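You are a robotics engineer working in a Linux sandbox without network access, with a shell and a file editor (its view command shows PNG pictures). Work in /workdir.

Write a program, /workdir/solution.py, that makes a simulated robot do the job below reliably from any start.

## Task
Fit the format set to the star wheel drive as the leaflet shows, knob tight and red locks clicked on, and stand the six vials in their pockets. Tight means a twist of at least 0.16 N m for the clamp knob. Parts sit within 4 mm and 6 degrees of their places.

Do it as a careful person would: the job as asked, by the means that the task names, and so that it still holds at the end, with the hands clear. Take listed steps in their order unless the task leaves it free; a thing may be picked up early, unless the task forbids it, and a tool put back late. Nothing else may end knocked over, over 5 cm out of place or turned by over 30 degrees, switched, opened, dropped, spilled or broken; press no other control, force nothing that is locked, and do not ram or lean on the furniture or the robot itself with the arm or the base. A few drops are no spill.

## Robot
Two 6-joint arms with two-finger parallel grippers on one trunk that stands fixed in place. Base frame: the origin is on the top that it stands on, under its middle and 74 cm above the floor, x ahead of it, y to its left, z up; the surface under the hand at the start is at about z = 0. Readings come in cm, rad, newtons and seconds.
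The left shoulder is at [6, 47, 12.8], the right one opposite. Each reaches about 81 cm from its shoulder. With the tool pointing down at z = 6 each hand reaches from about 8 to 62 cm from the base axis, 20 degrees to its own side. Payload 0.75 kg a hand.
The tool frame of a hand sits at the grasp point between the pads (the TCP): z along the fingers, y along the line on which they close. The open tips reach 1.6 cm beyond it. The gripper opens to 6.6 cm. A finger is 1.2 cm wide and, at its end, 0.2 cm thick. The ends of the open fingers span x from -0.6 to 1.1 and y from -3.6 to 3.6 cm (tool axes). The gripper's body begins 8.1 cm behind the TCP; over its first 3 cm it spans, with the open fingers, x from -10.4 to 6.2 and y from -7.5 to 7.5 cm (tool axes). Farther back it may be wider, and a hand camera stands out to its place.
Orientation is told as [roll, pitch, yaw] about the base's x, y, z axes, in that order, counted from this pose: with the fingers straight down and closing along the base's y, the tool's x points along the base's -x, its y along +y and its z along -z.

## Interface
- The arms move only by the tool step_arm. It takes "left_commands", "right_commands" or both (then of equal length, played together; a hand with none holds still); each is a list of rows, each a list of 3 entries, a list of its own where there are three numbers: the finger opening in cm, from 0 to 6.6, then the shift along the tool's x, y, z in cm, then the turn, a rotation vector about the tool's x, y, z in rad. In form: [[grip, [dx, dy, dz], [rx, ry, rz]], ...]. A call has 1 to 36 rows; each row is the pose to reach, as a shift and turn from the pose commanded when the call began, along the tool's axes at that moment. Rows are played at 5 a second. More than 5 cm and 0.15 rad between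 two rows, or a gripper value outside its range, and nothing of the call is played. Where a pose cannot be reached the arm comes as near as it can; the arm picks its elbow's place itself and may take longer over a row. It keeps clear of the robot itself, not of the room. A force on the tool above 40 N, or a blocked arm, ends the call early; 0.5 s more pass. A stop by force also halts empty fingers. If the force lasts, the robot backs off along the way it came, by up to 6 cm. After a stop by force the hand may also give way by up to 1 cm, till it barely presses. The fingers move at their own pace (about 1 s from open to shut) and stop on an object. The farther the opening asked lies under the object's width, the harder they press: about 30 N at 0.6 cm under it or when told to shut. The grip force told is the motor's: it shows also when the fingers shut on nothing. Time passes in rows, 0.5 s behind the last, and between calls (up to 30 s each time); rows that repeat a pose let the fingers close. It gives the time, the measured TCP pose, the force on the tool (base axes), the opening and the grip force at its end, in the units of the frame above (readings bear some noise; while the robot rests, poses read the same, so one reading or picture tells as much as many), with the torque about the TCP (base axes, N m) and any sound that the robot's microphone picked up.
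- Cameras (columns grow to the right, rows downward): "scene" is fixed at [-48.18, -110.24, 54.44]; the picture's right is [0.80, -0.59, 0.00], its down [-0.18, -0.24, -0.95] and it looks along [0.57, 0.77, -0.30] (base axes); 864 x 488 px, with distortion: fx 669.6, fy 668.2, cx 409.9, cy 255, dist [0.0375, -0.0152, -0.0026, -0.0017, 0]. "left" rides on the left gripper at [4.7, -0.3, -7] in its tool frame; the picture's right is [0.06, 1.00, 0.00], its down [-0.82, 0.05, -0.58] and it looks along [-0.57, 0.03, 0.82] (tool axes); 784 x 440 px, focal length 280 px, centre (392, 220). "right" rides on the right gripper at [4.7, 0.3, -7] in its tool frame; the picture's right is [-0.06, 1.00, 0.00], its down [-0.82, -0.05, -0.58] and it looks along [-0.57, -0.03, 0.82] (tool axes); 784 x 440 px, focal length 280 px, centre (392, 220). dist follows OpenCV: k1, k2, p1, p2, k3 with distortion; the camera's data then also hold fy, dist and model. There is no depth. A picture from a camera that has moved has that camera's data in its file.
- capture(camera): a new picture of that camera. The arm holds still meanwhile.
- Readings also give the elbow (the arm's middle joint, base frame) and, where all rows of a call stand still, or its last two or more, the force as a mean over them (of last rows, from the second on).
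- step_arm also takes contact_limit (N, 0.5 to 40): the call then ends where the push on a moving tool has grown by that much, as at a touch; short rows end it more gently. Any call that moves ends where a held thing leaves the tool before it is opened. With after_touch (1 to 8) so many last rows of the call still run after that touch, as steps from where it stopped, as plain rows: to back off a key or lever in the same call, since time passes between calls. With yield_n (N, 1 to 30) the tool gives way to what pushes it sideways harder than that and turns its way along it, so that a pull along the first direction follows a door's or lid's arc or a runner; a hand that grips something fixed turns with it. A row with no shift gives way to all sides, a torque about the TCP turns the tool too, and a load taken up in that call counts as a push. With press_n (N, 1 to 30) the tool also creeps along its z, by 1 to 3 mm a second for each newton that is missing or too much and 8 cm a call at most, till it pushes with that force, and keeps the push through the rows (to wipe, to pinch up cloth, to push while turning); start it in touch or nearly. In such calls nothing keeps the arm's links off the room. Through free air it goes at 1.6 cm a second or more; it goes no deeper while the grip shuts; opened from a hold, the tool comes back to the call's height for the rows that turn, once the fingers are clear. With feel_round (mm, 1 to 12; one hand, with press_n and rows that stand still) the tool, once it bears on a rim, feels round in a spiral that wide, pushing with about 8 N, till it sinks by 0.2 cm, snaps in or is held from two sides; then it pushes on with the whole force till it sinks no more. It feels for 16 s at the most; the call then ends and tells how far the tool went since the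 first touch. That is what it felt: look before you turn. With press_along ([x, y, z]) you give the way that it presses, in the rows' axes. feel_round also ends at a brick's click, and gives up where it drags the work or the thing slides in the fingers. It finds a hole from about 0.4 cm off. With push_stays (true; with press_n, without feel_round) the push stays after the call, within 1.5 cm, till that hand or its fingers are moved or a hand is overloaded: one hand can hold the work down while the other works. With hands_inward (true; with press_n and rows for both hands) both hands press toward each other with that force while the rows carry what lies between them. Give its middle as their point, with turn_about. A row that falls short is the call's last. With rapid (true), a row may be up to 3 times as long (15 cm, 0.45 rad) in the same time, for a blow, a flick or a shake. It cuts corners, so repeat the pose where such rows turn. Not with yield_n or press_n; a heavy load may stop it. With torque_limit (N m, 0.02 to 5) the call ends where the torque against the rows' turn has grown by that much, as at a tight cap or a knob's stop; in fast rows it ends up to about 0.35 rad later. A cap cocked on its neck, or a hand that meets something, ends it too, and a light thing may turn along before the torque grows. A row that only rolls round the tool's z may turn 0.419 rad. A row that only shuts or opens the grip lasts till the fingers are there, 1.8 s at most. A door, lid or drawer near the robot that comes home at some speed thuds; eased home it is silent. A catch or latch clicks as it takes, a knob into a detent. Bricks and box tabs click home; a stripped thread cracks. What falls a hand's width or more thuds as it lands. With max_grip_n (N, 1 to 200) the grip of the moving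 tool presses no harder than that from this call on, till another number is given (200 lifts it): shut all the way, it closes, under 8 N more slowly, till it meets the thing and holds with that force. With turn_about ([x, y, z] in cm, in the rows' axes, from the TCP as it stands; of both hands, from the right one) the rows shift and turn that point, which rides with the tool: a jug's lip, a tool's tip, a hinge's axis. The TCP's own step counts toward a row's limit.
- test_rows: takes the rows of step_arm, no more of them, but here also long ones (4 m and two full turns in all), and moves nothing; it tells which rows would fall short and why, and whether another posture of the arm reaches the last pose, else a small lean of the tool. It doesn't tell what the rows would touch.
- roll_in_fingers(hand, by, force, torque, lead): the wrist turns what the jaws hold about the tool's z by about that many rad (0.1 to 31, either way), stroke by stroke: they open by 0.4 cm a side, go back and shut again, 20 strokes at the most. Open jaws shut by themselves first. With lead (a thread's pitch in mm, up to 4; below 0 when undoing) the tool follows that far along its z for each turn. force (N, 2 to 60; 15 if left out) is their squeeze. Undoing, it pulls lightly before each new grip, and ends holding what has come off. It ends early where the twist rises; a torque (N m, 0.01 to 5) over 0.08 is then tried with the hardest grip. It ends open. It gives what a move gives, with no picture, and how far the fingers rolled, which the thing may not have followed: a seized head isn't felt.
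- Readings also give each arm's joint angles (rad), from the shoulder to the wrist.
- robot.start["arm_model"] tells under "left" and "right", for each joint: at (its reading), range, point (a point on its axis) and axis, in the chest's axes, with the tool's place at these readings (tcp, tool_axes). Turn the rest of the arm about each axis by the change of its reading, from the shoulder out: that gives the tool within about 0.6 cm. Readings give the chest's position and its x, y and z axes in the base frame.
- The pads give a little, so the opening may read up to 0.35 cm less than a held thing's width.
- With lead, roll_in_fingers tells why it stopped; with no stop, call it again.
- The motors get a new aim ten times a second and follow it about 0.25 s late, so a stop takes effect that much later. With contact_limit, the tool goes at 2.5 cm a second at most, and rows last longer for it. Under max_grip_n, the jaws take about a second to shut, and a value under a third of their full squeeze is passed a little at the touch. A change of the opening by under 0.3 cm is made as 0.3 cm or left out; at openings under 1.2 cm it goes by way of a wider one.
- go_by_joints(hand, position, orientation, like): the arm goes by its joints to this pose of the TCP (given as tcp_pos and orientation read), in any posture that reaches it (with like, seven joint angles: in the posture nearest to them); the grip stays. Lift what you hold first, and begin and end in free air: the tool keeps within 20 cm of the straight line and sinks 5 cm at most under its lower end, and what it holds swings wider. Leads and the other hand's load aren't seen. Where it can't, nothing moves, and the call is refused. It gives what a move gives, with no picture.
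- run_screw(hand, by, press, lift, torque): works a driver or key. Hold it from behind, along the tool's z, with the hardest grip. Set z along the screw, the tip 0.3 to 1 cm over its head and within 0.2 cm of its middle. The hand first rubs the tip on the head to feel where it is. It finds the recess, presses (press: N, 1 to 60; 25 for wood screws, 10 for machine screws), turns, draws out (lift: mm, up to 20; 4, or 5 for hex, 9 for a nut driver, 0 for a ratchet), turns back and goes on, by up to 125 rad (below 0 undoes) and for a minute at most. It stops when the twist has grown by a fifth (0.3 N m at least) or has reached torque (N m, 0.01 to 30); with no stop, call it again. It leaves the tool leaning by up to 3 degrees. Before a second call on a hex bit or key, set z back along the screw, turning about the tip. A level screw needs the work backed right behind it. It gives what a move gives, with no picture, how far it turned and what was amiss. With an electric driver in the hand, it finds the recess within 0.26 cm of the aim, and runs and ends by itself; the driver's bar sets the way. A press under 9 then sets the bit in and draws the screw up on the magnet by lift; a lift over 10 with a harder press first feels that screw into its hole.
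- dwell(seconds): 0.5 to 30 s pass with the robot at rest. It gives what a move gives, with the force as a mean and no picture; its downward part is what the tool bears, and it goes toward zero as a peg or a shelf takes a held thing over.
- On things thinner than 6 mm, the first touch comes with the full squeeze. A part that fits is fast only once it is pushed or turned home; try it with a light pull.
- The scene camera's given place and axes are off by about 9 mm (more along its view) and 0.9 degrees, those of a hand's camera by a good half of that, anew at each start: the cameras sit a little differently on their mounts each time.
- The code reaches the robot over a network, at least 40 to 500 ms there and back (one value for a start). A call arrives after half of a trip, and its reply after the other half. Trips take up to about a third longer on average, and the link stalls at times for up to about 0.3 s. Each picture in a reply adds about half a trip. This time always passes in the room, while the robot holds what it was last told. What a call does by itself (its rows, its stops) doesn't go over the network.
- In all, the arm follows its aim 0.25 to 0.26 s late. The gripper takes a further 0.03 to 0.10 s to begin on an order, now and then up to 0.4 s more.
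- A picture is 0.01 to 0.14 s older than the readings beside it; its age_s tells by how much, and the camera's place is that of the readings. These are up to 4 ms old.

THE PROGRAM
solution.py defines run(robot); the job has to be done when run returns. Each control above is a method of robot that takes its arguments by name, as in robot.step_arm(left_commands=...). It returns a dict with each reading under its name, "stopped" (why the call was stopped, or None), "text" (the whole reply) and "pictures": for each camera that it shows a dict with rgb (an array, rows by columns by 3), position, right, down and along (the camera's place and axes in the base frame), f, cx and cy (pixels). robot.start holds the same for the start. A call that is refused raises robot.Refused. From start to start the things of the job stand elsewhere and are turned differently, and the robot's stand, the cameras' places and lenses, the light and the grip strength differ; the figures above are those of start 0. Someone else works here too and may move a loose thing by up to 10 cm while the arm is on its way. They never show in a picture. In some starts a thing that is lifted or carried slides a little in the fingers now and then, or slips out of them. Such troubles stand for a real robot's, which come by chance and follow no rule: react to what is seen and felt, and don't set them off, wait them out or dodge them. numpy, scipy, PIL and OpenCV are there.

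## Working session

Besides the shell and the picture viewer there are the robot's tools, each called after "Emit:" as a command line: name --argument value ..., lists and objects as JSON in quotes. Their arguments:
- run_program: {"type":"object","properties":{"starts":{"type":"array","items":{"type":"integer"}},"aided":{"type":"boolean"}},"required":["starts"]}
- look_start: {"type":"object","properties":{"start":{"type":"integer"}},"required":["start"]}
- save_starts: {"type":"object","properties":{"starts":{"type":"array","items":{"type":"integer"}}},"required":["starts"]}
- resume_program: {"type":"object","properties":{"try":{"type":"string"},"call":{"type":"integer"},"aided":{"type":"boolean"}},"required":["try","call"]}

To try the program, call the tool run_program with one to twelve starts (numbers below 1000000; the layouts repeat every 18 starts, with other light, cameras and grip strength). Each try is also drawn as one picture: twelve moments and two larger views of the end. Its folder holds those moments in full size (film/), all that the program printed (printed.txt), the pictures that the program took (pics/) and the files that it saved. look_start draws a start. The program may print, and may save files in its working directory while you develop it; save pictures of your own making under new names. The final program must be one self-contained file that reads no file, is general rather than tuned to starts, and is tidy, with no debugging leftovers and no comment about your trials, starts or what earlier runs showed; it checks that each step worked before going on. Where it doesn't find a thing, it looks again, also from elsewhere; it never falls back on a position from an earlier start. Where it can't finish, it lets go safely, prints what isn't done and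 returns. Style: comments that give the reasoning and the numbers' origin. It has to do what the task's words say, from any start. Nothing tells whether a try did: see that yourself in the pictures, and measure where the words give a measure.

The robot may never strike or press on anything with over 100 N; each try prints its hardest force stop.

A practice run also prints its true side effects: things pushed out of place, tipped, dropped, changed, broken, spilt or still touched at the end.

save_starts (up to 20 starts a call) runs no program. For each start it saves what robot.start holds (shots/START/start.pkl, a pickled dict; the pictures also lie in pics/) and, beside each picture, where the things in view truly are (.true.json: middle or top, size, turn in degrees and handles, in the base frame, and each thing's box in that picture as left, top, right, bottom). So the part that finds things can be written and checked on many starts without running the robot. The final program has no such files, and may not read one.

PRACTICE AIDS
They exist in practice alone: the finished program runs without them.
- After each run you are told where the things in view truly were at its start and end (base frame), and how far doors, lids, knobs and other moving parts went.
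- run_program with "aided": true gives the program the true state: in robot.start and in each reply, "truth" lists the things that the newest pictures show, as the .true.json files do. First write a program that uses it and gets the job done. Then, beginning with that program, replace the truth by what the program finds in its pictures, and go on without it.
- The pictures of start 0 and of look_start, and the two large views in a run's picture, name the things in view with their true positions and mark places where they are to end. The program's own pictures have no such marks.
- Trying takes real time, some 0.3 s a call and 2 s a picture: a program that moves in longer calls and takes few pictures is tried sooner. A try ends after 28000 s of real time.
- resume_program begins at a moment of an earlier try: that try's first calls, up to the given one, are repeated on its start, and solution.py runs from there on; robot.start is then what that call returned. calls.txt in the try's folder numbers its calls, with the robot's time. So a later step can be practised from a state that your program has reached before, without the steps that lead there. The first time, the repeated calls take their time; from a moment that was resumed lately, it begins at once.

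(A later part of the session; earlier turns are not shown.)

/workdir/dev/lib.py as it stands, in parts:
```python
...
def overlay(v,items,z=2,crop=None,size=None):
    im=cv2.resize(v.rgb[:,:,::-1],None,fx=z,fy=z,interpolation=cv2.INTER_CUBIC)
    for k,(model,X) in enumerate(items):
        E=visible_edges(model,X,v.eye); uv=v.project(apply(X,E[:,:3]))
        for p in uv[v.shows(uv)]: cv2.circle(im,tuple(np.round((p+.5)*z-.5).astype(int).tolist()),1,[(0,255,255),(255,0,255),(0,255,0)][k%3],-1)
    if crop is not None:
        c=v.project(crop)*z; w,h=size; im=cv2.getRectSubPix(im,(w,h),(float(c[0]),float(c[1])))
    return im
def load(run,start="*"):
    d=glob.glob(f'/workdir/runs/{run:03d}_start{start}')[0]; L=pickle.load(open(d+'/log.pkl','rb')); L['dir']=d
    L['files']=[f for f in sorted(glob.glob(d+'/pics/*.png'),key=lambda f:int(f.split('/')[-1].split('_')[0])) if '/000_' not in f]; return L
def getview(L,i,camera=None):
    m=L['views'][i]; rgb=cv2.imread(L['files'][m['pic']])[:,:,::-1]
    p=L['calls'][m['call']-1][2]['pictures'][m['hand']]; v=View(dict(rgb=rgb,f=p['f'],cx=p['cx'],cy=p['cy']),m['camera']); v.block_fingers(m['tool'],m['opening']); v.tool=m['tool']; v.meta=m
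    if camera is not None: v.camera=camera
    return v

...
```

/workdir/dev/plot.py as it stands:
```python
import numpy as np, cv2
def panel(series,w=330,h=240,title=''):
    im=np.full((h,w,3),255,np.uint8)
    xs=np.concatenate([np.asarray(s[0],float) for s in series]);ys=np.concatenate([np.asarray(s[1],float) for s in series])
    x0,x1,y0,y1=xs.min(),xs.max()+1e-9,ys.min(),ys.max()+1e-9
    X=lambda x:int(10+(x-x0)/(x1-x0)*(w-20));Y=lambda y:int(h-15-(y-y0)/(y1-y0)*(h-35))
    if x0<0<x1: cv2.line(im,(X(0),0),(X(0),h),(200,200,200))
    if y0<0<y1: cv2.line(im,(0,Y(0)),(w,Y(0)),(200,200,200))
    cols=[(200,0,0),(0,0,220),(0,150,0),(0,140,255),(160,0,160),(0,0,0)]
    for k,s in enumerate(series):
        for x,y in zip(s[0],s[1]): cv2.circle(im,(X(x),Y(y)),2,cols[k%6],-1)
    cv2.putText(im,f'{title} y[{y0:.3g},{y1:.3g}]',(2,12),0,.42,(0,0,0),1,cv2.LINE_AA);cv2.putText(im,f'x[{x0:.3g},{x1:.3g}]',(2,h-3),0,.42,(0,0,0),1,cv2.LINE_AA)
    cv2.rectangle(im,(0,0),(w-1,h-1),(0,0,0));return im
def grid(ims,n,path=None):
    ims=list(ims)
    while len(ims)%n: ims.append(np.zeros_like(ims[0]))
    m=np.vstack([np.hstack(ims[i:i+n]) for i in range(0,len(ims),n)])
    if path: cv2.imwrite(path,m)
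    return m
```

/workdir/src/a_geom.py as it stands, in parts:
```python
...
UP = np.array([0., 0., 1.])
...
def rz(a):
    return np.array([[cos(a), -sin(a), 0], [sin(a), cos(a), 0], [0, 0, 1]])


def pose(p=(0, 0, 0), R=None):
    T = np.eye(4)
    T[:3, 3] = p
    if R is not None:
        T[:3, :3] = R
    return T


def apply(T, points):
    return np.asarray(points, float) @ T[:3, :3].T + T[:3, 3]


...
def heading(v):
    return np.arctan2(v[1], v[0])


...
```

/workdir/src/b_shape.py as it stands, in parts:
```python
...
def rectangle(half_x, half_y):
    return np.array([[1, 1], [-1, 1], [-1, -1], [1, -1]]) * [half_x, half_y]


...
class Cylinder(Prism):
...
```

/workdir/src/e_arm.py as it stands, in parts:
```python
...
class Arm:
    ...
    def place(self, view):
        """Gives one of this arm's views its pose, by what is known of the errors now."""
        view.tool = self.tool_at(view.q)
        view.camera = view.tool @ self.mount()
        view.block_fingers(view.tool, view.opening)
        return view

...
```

```bash
cd /workdir/dev; cat > t20.py <<'E'
from lib import *
ims=[]
for st,ps in ((8,(35,37,83,85)),(0,(33,35)),(12,(35,37))):
  L=load(17,st); place=L['cal'][0]; D=pose([place[0],place[1],0],rz(place[2]))
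  for p in ps:
    i=[k for k,m in enumerate(L['views']) if m['pic']==p-1][0]; v=getview(L,i)
    f=max([f for f in L['fits'] if f['views'][-1]==i and f['model']=='WHEEL'],key=lambda f:f['q']); X=f['X']
    tr=[(np.round(t['centre'],1),t['yaw']) for t in L['start']['truth'] if t['name']=='star wheel']
    print(st,p,X[:3,3],np.degrees(heading(X[:3,0])).round(1),tr)
    M=[Cylinder(2.05, 0.79, 2.2, holes=[rectangle(0.72, 0.72)],pitch=.12)]
    ims.append(overlay(v,[(M,X)],4,crop=apply(X,UP*2.2),size=(400,400)))
cv2.imwrite('/workdir/viz/a.png',np.vstack([np.hstack(ims[:4]),np.hstack(ims[4:])]))
E
python3 t20.py; cat ../src/g_find.py
```

```text
8 35 [42.244 23.504  0.138] 25.2 [(array([12.5, 15.1,  1.1]), -118.0), (array([42.2, 23.5,  1.1]), -110.0)]
8 37 [33.206  0.853  6.268] 0.0 [(array([12.5, 15.1,  1.1]), -118.0), (array([42.2, 23.5,  1.1]), -110.0)]
8 83 [12.625 14.806  0.078] 17.5 [(array([12.5, 15.1,  1.1]), -118.0), (array([42.2, 23.5,  1.1]), -110.0)]
8 85 [33.196  0.892  6.242] 90.0 [(array([12.5, 15.1,  1.1]), -118.0), (array([42.2, 23.5,  1.1]), -110.0)]
0 33 [37.009 18.688  0.113] 25.8 [(array([19.3, 20.4,  1.1]), -88.0), (array([37.2, 18.5,  1.1]), -110.0)]
0 35 [28.041 -4.421  6.285] -0.3 [(array([19.3, 20.4,  1.1]), -88.0), (array([37.2, 18.5,  1.1]), -110.0)]
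12 35 [47.319 18.525  0.118] 24.8 [(array([22.2, 22.6,  1.1]), 10.0), (array([47.2, 18.5,  1.1]), -110.0)]
12 37 [38.183 -4.155  6.245] -0.8 [(array([22.2, 22.6,  1.1]), 10.0), (array([47.2, 18.5,  1.1]), -110.0)]
# ---------------------------------------------------------------- finding parts

def rest_turns(kind):
    """The orientations in which a part may lie, at steps fine enough for a fit to take over."""
    step = min(0.2, 0.5 / kind.radius)
    spins = np.arange(0, min(kind.period, pi / 4) if kind is WHEEL else kind.period, step) if kind.period else [0]
    for lean in (0, *kind.leans):
        if lean in (0, pi):
            yield from (rz(spin) @ ry(lean) for spin in spins)
        else:
            # The last turn puts a valley between two lobes downward, where the part is the knob.
            n = 12 if lean < 1 else 36
            yield from (rz(k * 2 * pi / n) @ ry(lean) @ rz(pi / 6) for k in range(n))


def turned_like(kind, X, other):
    """X, turned about its axis as near to the other pose as the part's symmetry allows."""
    angle = heading((inv(X) @ other)[:3, 0])
    return X @ pose(R=rz(angle - wrap(angle, kind.period) if kind.period else angle))


def seeds(view, bench, kind):
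    """For each way to lie: all poses, 3 pixels apart, that put the marks on the right colour and rest on something."""
    mask = view.coloured(kind.colour)
    # Every part has edges, so bare stretches of the table are left out.
    near_edges = cv2.dilate((view.edge_maps(3).max(0) > 0.5).astype(np.uint8), np.ones((61, 61), np.uint8)) > 0
    rows, columns = np.nonzero((mask & near_edges)[::3, ::3])
    pixels = np.c_[columns, rows] * 3
    pixels = pixels[bench.in_sight(view.on_plane(pixels, kind.marks[0, 2]), view.eye)]
    levels, height_at = bench.relief(kind)
    for R in rest_turns(kind):
        marks, foot, middle = kind.marks @ R.T, kind.lowest(pose(R=R)), R @ UP * kind.height / 2
        propped = 0.1 < np.arccos(R[2, 2]) < 1
        for level in {0} if propped else levels:
            places = view.on_plane(pixels, level - foot[2] + marks[0, 2]) - marks[0]
            if propped:
                places = places[(height_at(places + foot) == 0) & (height_at(places + middle + 1.3 * (middle - foot)) > 0)]
            else:
                places = places[height_at(places + middle) == level]
            misses = np.zeros(len(places))
            for mark in marks[1:]:
                index, seen = view.indices(view.project(places + mark))
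                misses += np.where(seen, ~mask[index], 0.3)
                places, misses = places[misses < 0.2 * len(marks) + 0.5], misses[misses < 0.2 * len(marks) + 0.5]
            if len(places):
                poses = np.tile(pose(R=R), (len(places), 1, 1))
                poses[:, :3, 3] = places
                yield poses


def fit_resting(view, kind, X, screens=(), slack=1.0):
    """Fits a part that rests on something: a level one stays level and at its height, to within the camera's errors."""
    sigma = [slack, slack, 0.1, 0.005, 0.005, 0.2] if abs(X[2, 2]) > 0.999 else [slack, slack, 0.15, 0.08, 0.08, 0.2]
    fit = Fit([view], kind.model, X, sigma, screens, spreads=(5, 3, 2, 1.5, 1))
    # Parts mostly stand upright, and that counts: the other poses have more freedom to match stray edges.
    fit.score = fit.quality - 0.08 * (X[2, 2] < 0.999)
    return fit


def scan(view, bench, kind):
    """The parts of a kind that a picture may show, as fits with the best first."""
    guesses = []
    for poses in seeds(view, bench, kind):
        # The edges that show from straight above show from every side.
        edges = visible_edges(kind.model, poses[0], poses[0][:3, 3] + [0.01, 0, 99])
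        scores = edge_scores(view, edges[::len(edges) // 60 + 1], poses, 3)
        while scores.max() > 0.45:
            X = poses[scores.argmax()]
            guesses.append((scores.max(), X))
            scores[norm(poses[:, :2, 3] - X[:2, 3], axis=1) < 1.5] = 0

    def together(X, Y):
        """Whether two poses put the first mark on about the same spot of the picture."""
        a, b = (apply(Z, kind.marks[0]) - view.eye for Z in (X, Y))
        return norm(np.cross(a, b)) / norm(b) < 1.5

    fits, tried = [], []
    for _, X in sorted(guesses, key=lambda guess: -guess[0]):
        if len(tried) < 8 + 4 * kind.count and sum(together(X, Y) and abs(Y[2, 2] - X[2, 2]) < 0.05 for Y in tried) < 2:
            tried.append(X)
            fits.append(fit_resting(view, kind, X))
    found = []
    for fit in sorted(fits, key=lambda fit: -fit.score):
        if fit.score > 0.45 and fit.count > 30 and not any(together(fit.X, other.X) for other in found):
            found.append(fit)
    return found


def witnesses(views, bench, thing, reach):
    """The views from within reach that should show most of a part, nearest first."""
    skin = apply(thing.X, thing.kind.skin)
    return sorted((view for view in views if norm(view.eye - thing.middle) < reach
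                   and view.shows(view.project(skin)).mean() > 0.45 and bench.in_sight(thing.middle[None], view.eye)[0]),
                  key=lambda view: norm(view.eye - thing.middle))


def overlap(a, b):
    """Whether two parts would take up the same room."""
    return any(Body(p.kind.solid, p.X).clearance(np.vstack([apply(q.X, q.kind.skin), q.middle]), np.zeros(len(q.kind.skin) + 1)) < -0.35
               for p, q in ((a, b), (b, a))) or norm(a.middle - b.middle) < 0.7


def update(bench, views, kind):
    """Brings the loose parts of a kind up to date with new pictures: confirmed, moved, found or lost."""
    things = bench.loose(kind)
    others = [t for t in bench.known() if t not in things and not t.lost]
    screens = [(PLATE[:-4], bench.drive)] + [(t.kind.solid, t.X) for t in others]
    guesses = [(fit.X, view) for view in views for fit in scan(view, bench, kind)]
    guesses += [(t.X, view) for t in things if t.X is not None for view in witnesses(views, bench, t, 52)[:1]]
    sightings = []
    for X, view in guesses:
        # What is really there shows in a second picture too, where there is one.
        first = fit_resting(view, kind, X, screens)
        more = witnesses([v for v in views if v is not view], bench, Thing(kind, first.X), 52)[:3]
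        second = max((fit_resting(v, kind, first.X, screens, 0.2).score for v in more), default=first.score - 0.15)
        if first.count > 30:
            sightings.append((0.65 * first.score + 0.35 * second, Thing(kind, first.X)))
    seen = []
    for score, new in sorted(sightings, key=lambda sighting: -sighting[0]):
        expected = any(t.X is not None and norm(t.middle - new.middle) < 1 for t in things)
        if score > (0.45 if expected else 0.58) and len(seen) < len(things) and not any(overlap(new, t) for t in others + seen):
            seen.append(new)

    def distance(thing, new):
        return 12 if thing.X is None else min(norm(thing.middle - new.middle), 12 if thing.lost else np.inf)

    # Each sighting goes to the nearest part; nobody moves a part by more than 10 cm, but a lost one may be anywhere.
    while seen:
        thing, new = min(itertools.product(things, seen), key=lambda pair: distance(*pair))
        if distance(thing, new) > 12:
            break
        thing.X, thing.lost = new.X if thing.X is None else turned_like(kind, new.X, thing.X), False
        things.remove(thing)
        seen.remove(new)
    for thing in things:
        thing.lost = thing.lost or bool(witnesses(views, bench, thing, 25))
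```

View /workdir/viz/a.png

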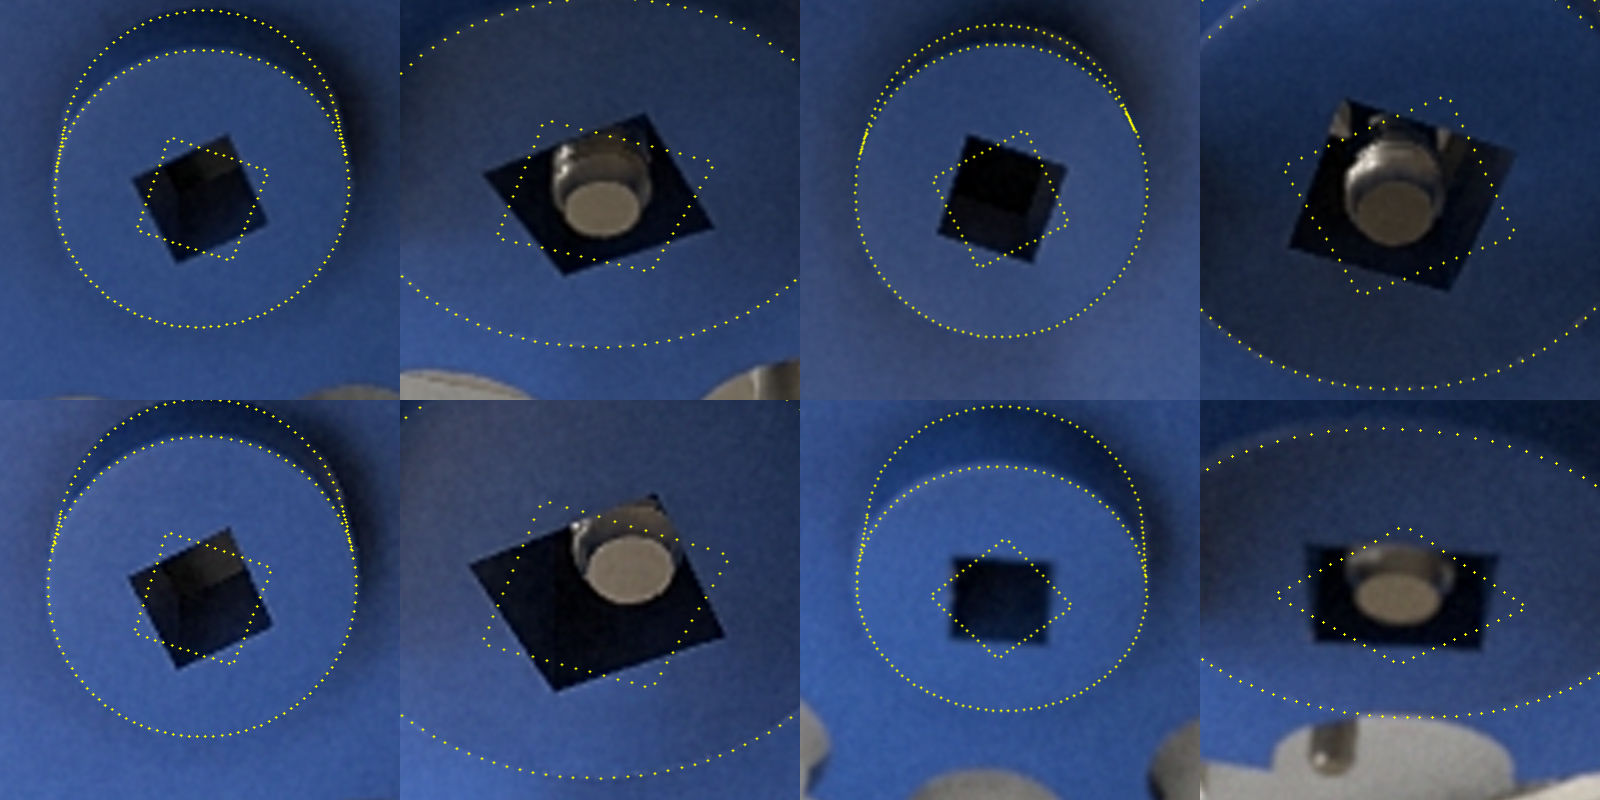

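```bash
cd /workdir
cat src/h_plan.py src/i_travel.py src/j_cell.py
```

```text
# ---------------------------------------------------------------- choosing grasps

STEP = np.radians(15)


def grasp(kind, yaw, tilt):
    """The tool's pose in the part's frame. Only the last cm of the fingers touches, around x = 0.3.

    An upright knob is taken on the tool's axis, so that the wrist can turn it.
    """
    R = tool_turn(yaw, tilt)
    pad = np.array([0.0 if kind is KNOB and abs(tilt) < 0.01 else 0.3, 0, FINGER_TIP - kind.depth])
    hold = 0.7 if by_boss(kind, tilt) else kind.hold
    if abs(tilt) < 1 and kind in (RING, WASHER, WHEEL, GUIDE):
        # On a flat part, the lower corner of a tilted fingertip must not reach deeper than a level one.
        hold += max((R @ (pad - [x, 0, FINGER_TIP]))[2] for x in (-0.2, 0.85)) - kind.depth
    # A guide is taken at that place on its arc where the fingers close squarely across it.
    along = GUIDE_CIRCLE * (rz(off_centre(kind, yaw))[:, 0] - [1, 0, 0])
    return pose(UP * hold + along - R @ pad, R)


def off_centre(kind, yaw):
    return wrap(yaw - pi / 2, pi) * (kind is GUIDE)


def by_boss(kind, tilt):
    """A knob that stands on its head is taken by the boss."""
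    return kind is KNOB and abs(tilt) > 2


def grip_width(kind, tilt):
    return 2.25 if by_boss(kind, tilt) else kind.width


def jaw_opening(kind, tilt):
    """Wide enough for a part that is 5 mm off, or a knob taken across its lobes."""
    return min(OPEN, grip_width(kind, tilt) + (1.6 if kind is KNOB else 1.1))


def pose_cost(arm, bodies, T, opening, rise):
    """How awkward it is to come down to T from rise cm above; infinite where that can't be done."""
    if T[2, 2] > -0.5 or abs(T[2, 1]) > 0.6 or not arm.reaches(T) or not arm.reaches(lifted(T, rise), 58.6):
        return np.inf
    gaps = clearances(bodies, T, hand_points(opening))
    if gaps.min() < 0:
        return np.inf
    q = arm.joints_for(T)
    strain = (max(arm.stretch(lifted(T, rise)) - 52, 0) / 5) ** 2 + q[3] ** 2 + (q[5] / 2.2) ** 2 + max(0.8 - q[4], 0) * 4
    return strain + 6 * np.exp(-gaps[1:] / 0.35).sum() + 0.5 * np.exp(-gaps[1:] / 1.2).sum()


class Move:
    """One arm takes a part with the grasp (yaw, tilt) and brings it to the pose goal."""

    def __init__(self, cost, thing, arm, yaw, tilt, goal):
        self.cost, self.thing, self.arm, self.tilt, self.goal = cost, thing, arm, tilt, goal
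        self.grasp = grasp(thing.kind, yaw, tilt)
        self.width, self.opening = grip_width(thing.kind, tilt), jaw_opening(thing.kind, tilt)


def cheapest(moves):
    return min(filter(None, moves), key=lambda move: move.cost, default=None)


class Planner:
    """Weighs the ways to bring one part somewhere, with the table as it is now.

    After a failure the costs are shaken by up to whim, so that the next try goes another way.
    """

    # Tilts of the fingers against the part's axis; those past 50 degrees serve to turn a part over.
    TILTS = np.radians(np.arange(-170, 181, 10))

    def __init__(self, arms, bench, thing, whim=0):
        self.arms, self.bench, self.thing, self.kind = arms, bench, thing, thing.kind
        self.whim, self.dice = whim, np.random.default_rng(whim)
        self.bodies = bench.bodies(without=thing)
        self.known = {}

    def costs(self, arm, X, tilt, rise):
        """The cost of each direction of the grasp, for the part at X."""
        key = arm.name, X.tobytes(), tilt, rise
            costs = np.array([pose_cost(arm, self.bodies, X @ grasp(self.kind, yaw, tilt), jaw_opening(self.kind, tilt), rise)
                              for yaw in self.kind.grips])
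            if self.kind is KNOB and not by_boss(KNOB, tilt):
                # Every other direction meets two lobes head on: that will do for carrying, but not for turning.
                costs[1::2] += 0.5 if tilt else np.inf
            self.known[key] = costs + self.whim * self.dice.random(len(costs))

    def move(self, X, goal, seat=None):
        """The best single move from X to goal, or None. The goal may be turned as the part's symmetry allows.

        Into a seat the fingers tilt by 40 degrees at most, and not at all for the knob; a guide is held at its middle.
        """
        rise, most_tilt = (seat.top + 0.8 - goal[2, 3], 0.7 * (self.kind is not KNOB)) if seat else (4.0, pi)
        lever = abs(off_centre(self.kind, self.kind.grips)) * (1e6 if seat else 6)
        best, grips = None, self.kind.grips
        turns = grips[:, None] - grips
        alike = abs(wrap(turns, self.kind.period or STEP)) < 1e-6
        # Upright fingers hold best; a part that lies over needs them tilted anyway.
        tilt_cost = 3.0 if max(lean_of(X), lean_of(goal)) < 0.8 else 0.0
        for tilt in sorted(self.TILTS[abs(self.TILTS) <= most_tilt], key=abs):
            base = tilt_cost * tilt ** 2
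            for arm in self.arms:
                if best and base > best.cost:
                    return best
                taking = self.costs(arm, X, tilt, 5.0) + np.where(lever < 99, lever, np.inf)
                if taking.min() == np.inf:
                    continue
                total = np.where(alike, base + taking[:, None] + self.costs(arm, goal, tilt, rise), np.inf)
                # All else being equal, the wrist had better roll little between the two places.
                total = total + 0.1 * abs(wrap(heading(goal[:3, 0]) - heading(X[:3, 0]) - turns))
                i, j = np.unravel_index(total.argmin(), total.shape)
                if total[i, j] < (best.cost if best else np.inf):
                    best = Move(total[i, j], self.thing, arm, grips[i], tilt, goal @ pose(R=rz(-turns[i, j])))
        return best

    def to_seat(self, seat):
        return self.move(self.thing.X, seat.X, seat)

    def free_places(self):
        """Places on the bare table with room for the part and the fingers, 5 cm apart, within easy reach first."""
        grid = np.array([[x, y, 0.5] for x in np.arange(8, 60, 1.5) for y in np.arange(-45, 45, 1.5)])
        room = np.min([prism.distance(apply(body.back, grid)) - body.room for body in self.bodies for prism in body.prisms], 0)
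        need = 4.0 if self.kind is GUIDE else self.kind.radius + 1.2
        places = []
        for k in np.argsort(-room):
            if (room[k] > need and self.bench.on_table(grid[k], 8) and not self.bench.behind_drive(grid[k])
                    and all(norm(grid[k] - grid[j]) > 5 for j in places)):
                places.append(k)
        places.sort(key=lambda k: norm(grid[k] - self.bench.drive[:3, 3]) - 4 * min(room[k] - need, 5))
        return grid[places] * [1, 1, 0]

    def has_room(self, X):
        skin = np.c_[self.kind.skin, np.zeros(len(self.kind.skin))]
        return clearances(self.bodies, X, skin)[1:].min() > 1.0

    def via(self, turns, onward):
        """The best move to a free place, in one of these turns, from which onward(pose) finds a next move."""
        moves = []
        for place in self.free_places():
            for R in turns:
                Y = pose(place - R @ UP * self.kind.height / 2 * [1, 1, 0] - UP * self.kind.lowest(pose(R=R))[2], R)
                first = self.has_room(Y) and self.move(self.thing.X, Y)
                second = first and onward(Y)
                if second:
                    first.cost += second.cost
                    moves.append(first)
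            if len(moves) >= 6:
                break
        return cheapest(moves)

    def stopover(self, seat):
        """A move to the table that brings the part nearer to being fitted, or None.

        One move turns a part by about 100 degrees at most, so one that stands on its head is laid down first.
        """
        yaws = [rz(k * pi / 6) for k in range(12)]
        move = self.via(yaws if self.kind is GUIDE else yaws[:1], lambda Y: self.move(Y, seat.X, seat))
        if move or pi / 2 not in self.kind.leans:
            return move
        return self.via([R @ ry(pi / 2) @ rz(pi / 6) for R in yaws], lambda Y: self.move(Y, pose([*Y[:2, 3], 0])))


# ---------------------------------------------------------------- getting about

SAFE_HEIGHT = 11.5   # a cm over the fitted knob, the highest thing but the leaflet


def carried_points(arm):
    """The points of the hand and of what it holds."""
    points = hand_points(round(min(max(arm.opening, arm.grip), OPEN), 1))
    if arm.load:
        skin = apply(arm.hold, arm.load.kind.skin)
        points = np.vstack([points, np.c_[skin, np.zeros(len(skin))]])
    return points


def aloft(arm, T, floor, radius=np.inf):
    """T raised until all that the hand carries is above floor, and drawn in to radius from the waist.

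    Where the arm couldn't hold the tool like that, it is tipped about the TCP.
    """
    out = (T[:3, 3] - arm.shoulder) * [1, 1, 0]
    pull = out * min(radius / norm(out) - 1, 0)
    points = carried_points(arm)[:, :3]
    for tip in sorted(np.arange(-0.8, 0.81, 0.1), key=abs):
        U = nudge(T, np.r_[pull, tip * np.cross(out, UP) / norm(out)])
        U = lifted(U, max(floor - apply(U, points)[:, 2].min(), 0))
        if arm.reaches(U, 58.8):
            return U
    return None


def way_to(arm, bodies, goal, rise=0.0):
    """Joints for a clear way to goal: rise cm straight up, then over everything, and down. None if there is none."""
    points = carried_points(arm)
    # A joint that was left at the end of its range comes off it first.
    begin = lifted(arm.tool_at(np.clip(arm.q, arm.limits[:, 0] + 0.15, arm.limits[:, 1] - 0.15)), rise)
    up = arm.line(arm.tool, begin) + [arm.joints_for(begin)] if rise else []

    def is_clear(path, room):
        return all(arm.elbow_is_clear(q, 1.0) and (clearances(bodies, arm.tool_at(q), points) > room).all() for q in path)

    # Where the hand begins or ends too near to something, it is enough that it comes no nearer.
    first, last = (np.minimum(clearances(bodies, T, points) - 0.15, 0) for T in (begin, goal))
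    step = gap(goal, begin)
    if norm(step[:2]) < 8 and norm(step[3:]) < 0.6 and is_clear(arm.line(begin, goal, 1.0), np.minimum(first, last) + 0.1):
        return up + arm.line(begin, goal, 1.5)
    for floor, radius in [(SAFE_HEIGHT + extra, r) for extra in (0, 6, 12) for r in (np.inf, 50, 42, 33)]:
        stops = [aloft(arm, begin, floor), aloft(arm, begin, floor, radius), aloft(arm, goal, floor, radius), aloft(arm, goal, floor)]
        if any(T is None for T in stops):
            continue
        joints = [arm.joints_for(T) for T in stops]
        over = [q for a, b in zip(joints, joints[1:]) if norm(a - b) > 0.001 for q in arm.swing(a, b)]
        climb, descent = arm.line(begin, stops[0], 3.0), arm.line(stops[3], goal, 3.0)
        if is_clear(over, np.minimum(first, last) + 0.6) and is_clear(climb, first) and is_clear(descent, last):
            return up + climb + over + descent
    return None


def viewpoint(arm, target, distance, yaw, tilt, row=110):
    """The tool's pose for a picture that shows target in that row of its middle column."""
    R = tool_turn(yaw, tilt)
    ray = R @ arm.mount()[:3, :3] @ np.array([0, (row - 220) / 280, 1])
    return pose(np.asarray(target) - ray / norm(ray) * distance - R @ arm.mount()[:3, 3], R)


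def stand_off(arm, T, floor):
    """The pose 8 cm back along the fingers, and above floor: from there the camera sees what lies at T."""
    back = T @ pose([0, 0, -8])
    raised = aloft(arm, back, floor)
    return back if raised is None else raised


class Lookout:
    """Chooses high viewpoints from which given spots on the table can be seen well."""

    def __init__(self, bench, samples):
        """samples holds a view of each arm with open fingers: it tells which pixels they cover."""
        self.bench = bench
        spots = np.array([[x, y, 1] for x in np.arange(-14, 80, 2.5) for y in np.arange(-66, 68, 2.5)])
        room = np.min([prism.distance(apply(body.back, spots)) for body in bench.fixtures()[1:] for prism in body.prisms], 0)
        self.spots = spots[bench.on_table(spots, 1) & (room > 1)]
        self.outlooks = [(view.arm, T, self.covered(view, T @ view.arm.mount()))
                         for view in samples for T in self.poses(view.arm)]

    def poses(self, arm):
        bodies = self.bench.fixtures()
        for bearing in -arm.side * np.arange(-0.25, 1.8, 0.25):
            for radius, height in ((20, 24), (30, 24), (38, 24), (45, 20)):
                for turn in np.arange(-2.4, 2.5, 0.8):
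                    for tilt in (0, 0.35):
                        T = pose([*arm.shoulder[:2] + polar(radius, bearing)[0], height], tool_turn(bearing + turn, tilt))
                        if arm.reaches(T) and clearances(bodies, T, hand_points(OPEN)).min() > 2.5:
                            yield T

    def covered(self, view, camera):
        """The spots that a camera sees with 2 cm around them, steeply, and at 6 pixels a cm or more."""
        view = copy.copy(view)
        view.camera = camera
        to = self.spots - view.eye
        good = (norm(to, axis=1) < 46) & (-to[:, 2] > 0.62 * norm(to, axis=1))
        for margin in ([2, 0, 0], [-2, 0, 0], [0, 2, 0], [0, -2, 0]):
            good &= view.shows(view.project(self.spots + margin))
        good[good] = self.bench.in_sight(self.spots[good], view.eye)
        return good

    def plan(self, wanted, most, earlier=()):
        """Up to most outlooks that see the most of the wanted spots, in an order with short ways.

        They keep 8 cm from the earlier views, so that what was hidden there comes into sight.
        """
        fresh = [o for o in self.outlooks if all(norm(o[1][:3, 3] - view.tool[:3, 3]) > 8 for view in earlier)]
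        left, chosen = wanted.copy(), []
        while fresh and len(chosen) < most:
            # Of equal ones, the nearest to the spots is the best.
            arm, T, covered = max(fresh, key=lambda o: (1 - norm(self.spots[left & o[2]] - o[1][:3, 3], axis=1) / 150).sum())
            if (left & covered).sum() < max(1, wanted.sum() // 200):
                break
            chosen.append((arm, T))
            left &= ~covered
        return sorted(chosen, key=lambda c: (c[0].side, c[0].side * c[0].joints_for(c[1])[0]))


# ---------------------------------------------------------------- looking around

# Looks at the drive for calibration: distance, turn from the arm's own bearing, tilt, and row in the picture.
# They differ widely in posture, so that each joint's error shows.
DRIVE_LOOKS = [(36, -0.4, 0.1, 100), (30, 0, 0.3, 90), (24, 0.6, 0.25, 120), (24, -1.0, 0, 90),
               (22, -0.5, 0.45, 110), (22, 0.1, 0.15, 70), (28, 0.9, 0, 130), (26, -1.3, 0.35, 100)]


class Cell:
    """The two arms at the table: getting about, and finding out where everything is."""

    def __init__(self, robot):
        self.arms = [Arm(robot, 'left'), Arm(robot, 'right')]
        self.calibration = Calibration(self.arms)
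        self.bench = Bench(self.arms, self.calibration)
        self.out = None                # the arm that is away from its rest; only one is at a time
        self.lookout = None

    # -- getting about

    @staticmethod
    def rest_pose(arm):
        return pose(arm.shoulder + [26, 0, 13], tool_turn(0))

    def travel(self, arm, goal, rise=0.0, opening=None):
        """Takes an arm to goal on a clear way, after the other one has gone to its rest."""
        if self.out not in (None, arm):
            self.travel(self.out, self.rest_pose(self.out))
        self.out = arm
        if opening:
            arm.grip = opening
        bodies = self.bench.bodies(without=arm.load)
        path = way_to(arm, bodies, goal, rise)
        if path is None:
            # Every place can be reached from the rest pose, though not always from every other.
            arm.follow(way_to(arm, bodies, self.rest_pose(arm), rise) or [])
            path = way_to(arm, bodies, goal)
        if path is None:
            raise Trouble(f'the {arm.name} arm has no clear way')
        arm.follow(path)

    # -- finding the drive

    def look_at_drive(self, arm, distance, turn, tilt, row):
        """A picture of the drive, or, until it is found, of the table's middle between the arms."""
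        found = self.calibration.place is not None
        middle = self.bench.drive[:3, 3] + UP * 2 if found else np.array([34, 0, 1.2])
        bearing = heading(middle - arm.shoulder)
        # Where the arm is too short, the hand stays farther back and looks more ahead.
        for k in range(30):
            T = viewpoint(arm, middle, distance, bearing - arm.side * turn * 0.9 ** k, tilt + 0.05 * k, row + 6 * k)
            if arm.reaches(T):
                break
        arm.follow(arm.swing(arm.q, arm.joints_for(T)))
        view = arm.look()
        self.calibration.add_fingers(view)
        arm.place(view)
        # The grids span what the errors still allow: a few degrees at the wrist are 6 cm on the table.
        sightings = sum(s[0] is arm for s in self.calibration.sightings)
        reach, pitch, turns = (12, 0.7, 6) if not found else (6, 0.6, 3) if sightings < 2 else (1.2, 0.3, 1)
        centre = self.bench.drive if found else pose(middle * [1, 1, 0])
        steps = np.arange(-reach, reach + 0.01, pitch)
        poses = [nudge(centre, [x, y, 0, 0, 0, 0.05 * k]) for x in steps for y in steps for k in range(-turns, turns + 1)]
        fit = max((Fit([view], PLATE, X, [1.5] * 3 + [0.05] * 3, spreads=(6, 4, 3, 3, 2, 1.5, 1))
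                   for X in best_places(view, PLATE, poses, 4, 12 if sightings < 2 else 4)), key=lambda f: f.quality)
        if fit.quality > 0.6:
            self.calibration.add_drive(view, fit)
        return view

    def calibrate(self):
        """Finds the drive and the arms' errors. All these poses are well above everything on the table."""
        views = []
        for arm in self.arms:
            arm.follow(arm.swing(arm.q, arm.joints_for(self.rest_pose(arm))))
        for arm in self.arms:
            for k, look in enumerate(DRIVE_LOOKS * 2):
                sightings = sum(s[0] is arm for s in self.calibration.sightings)
                if k >= len(DRIVE_LOOKS) and sightings >= 6:
                    break
                views.append(self.look_at_drive(arm, *look))
            else:
                raise Trouble('the drive is not to be seen')
            self.out = arm
            if arm is self.arms[0]:
                arm.follow(arm.swing(arm.q, arm.joints_for(self.rest_pose(arm))))
        return [view.arm.place(view) for view in views]

    # -- finding the parts

    def look_at(self, wanted, most, earlier=()):
        """Pictures of the wanted spots, from above."""
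        views = []
        for arm, T in self.lookout.plan(wanted, most, earlier):
            self.travel(arm, T, opening=OPEN)
            views.append(arm.look())
        return views

    def survey(self):
        """Finds the drive, the leaflet, the board and the parts."""
        bench, views = self.bench, self.calibrate()
        # The leaflet stands behind the drive.
        bench.leaflet = max((Fit(views, LEAFLET, bench.drive @ pose([x, 0, 0]), [2, 2, 0.05, 0.002, 0.002, 0.05],
                                 spreads=(8, 6, 4, 3, 2, 1.5, 1)) for x in (15, 17, 19, 21)), key=lambda fit: fit.quality).X
        self.lookout = Lookout(bench, [views[0], views[-1]])
        seen = [self.lookout.covered(view, view.camera) for view in views]
        for arm in self.arms:
            # Most of what a camera sees of the table is bare.
            arm.grey = np.median(np.vstack([view.sample(view.project(self.lookout.spots[covered])[None])[0]
                                            for view, covered in zip(views, seen) if view.arm is arm and covered.any()]), 0)
        views += self.look_at(~np.any(seen, 0), 12)
        boards = [fit for view in views for fit in scan(view, bench, BOARD)]
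        if boards:
            bench.board = max(boards, key=lambda fit: fit.quality ** 3 * fit.count).X
        for kind in KINDS:
            update(bench, views, kind)

    def search(self, kind):
        """Looks for the lost parts of a kind: near where they were, then farther and farther off."""
        views, spots = [], self.lookout.spots
        for radius, most in ((5, 1), (13, 2), (13, 2), (30, 5), (200, 14)):
            lost = [t for t in self.bench.loose(kind) if t.lost]
            if lost:
                near = [norm(spots - t.X[:3, 3], axis=1) < radius + t.X[2, 3] for t in lost if t.X is not None]
                if near or radius > 100:
                    new = self.look_at(np.any(near, 0) if radius < 100 else np.ones(len(spots), bool), most, views)
                    update(self.bench, new, kind)
                    views += new
        for thing in self.bench.loose(kind):
            thing.sought = thing.lost
```

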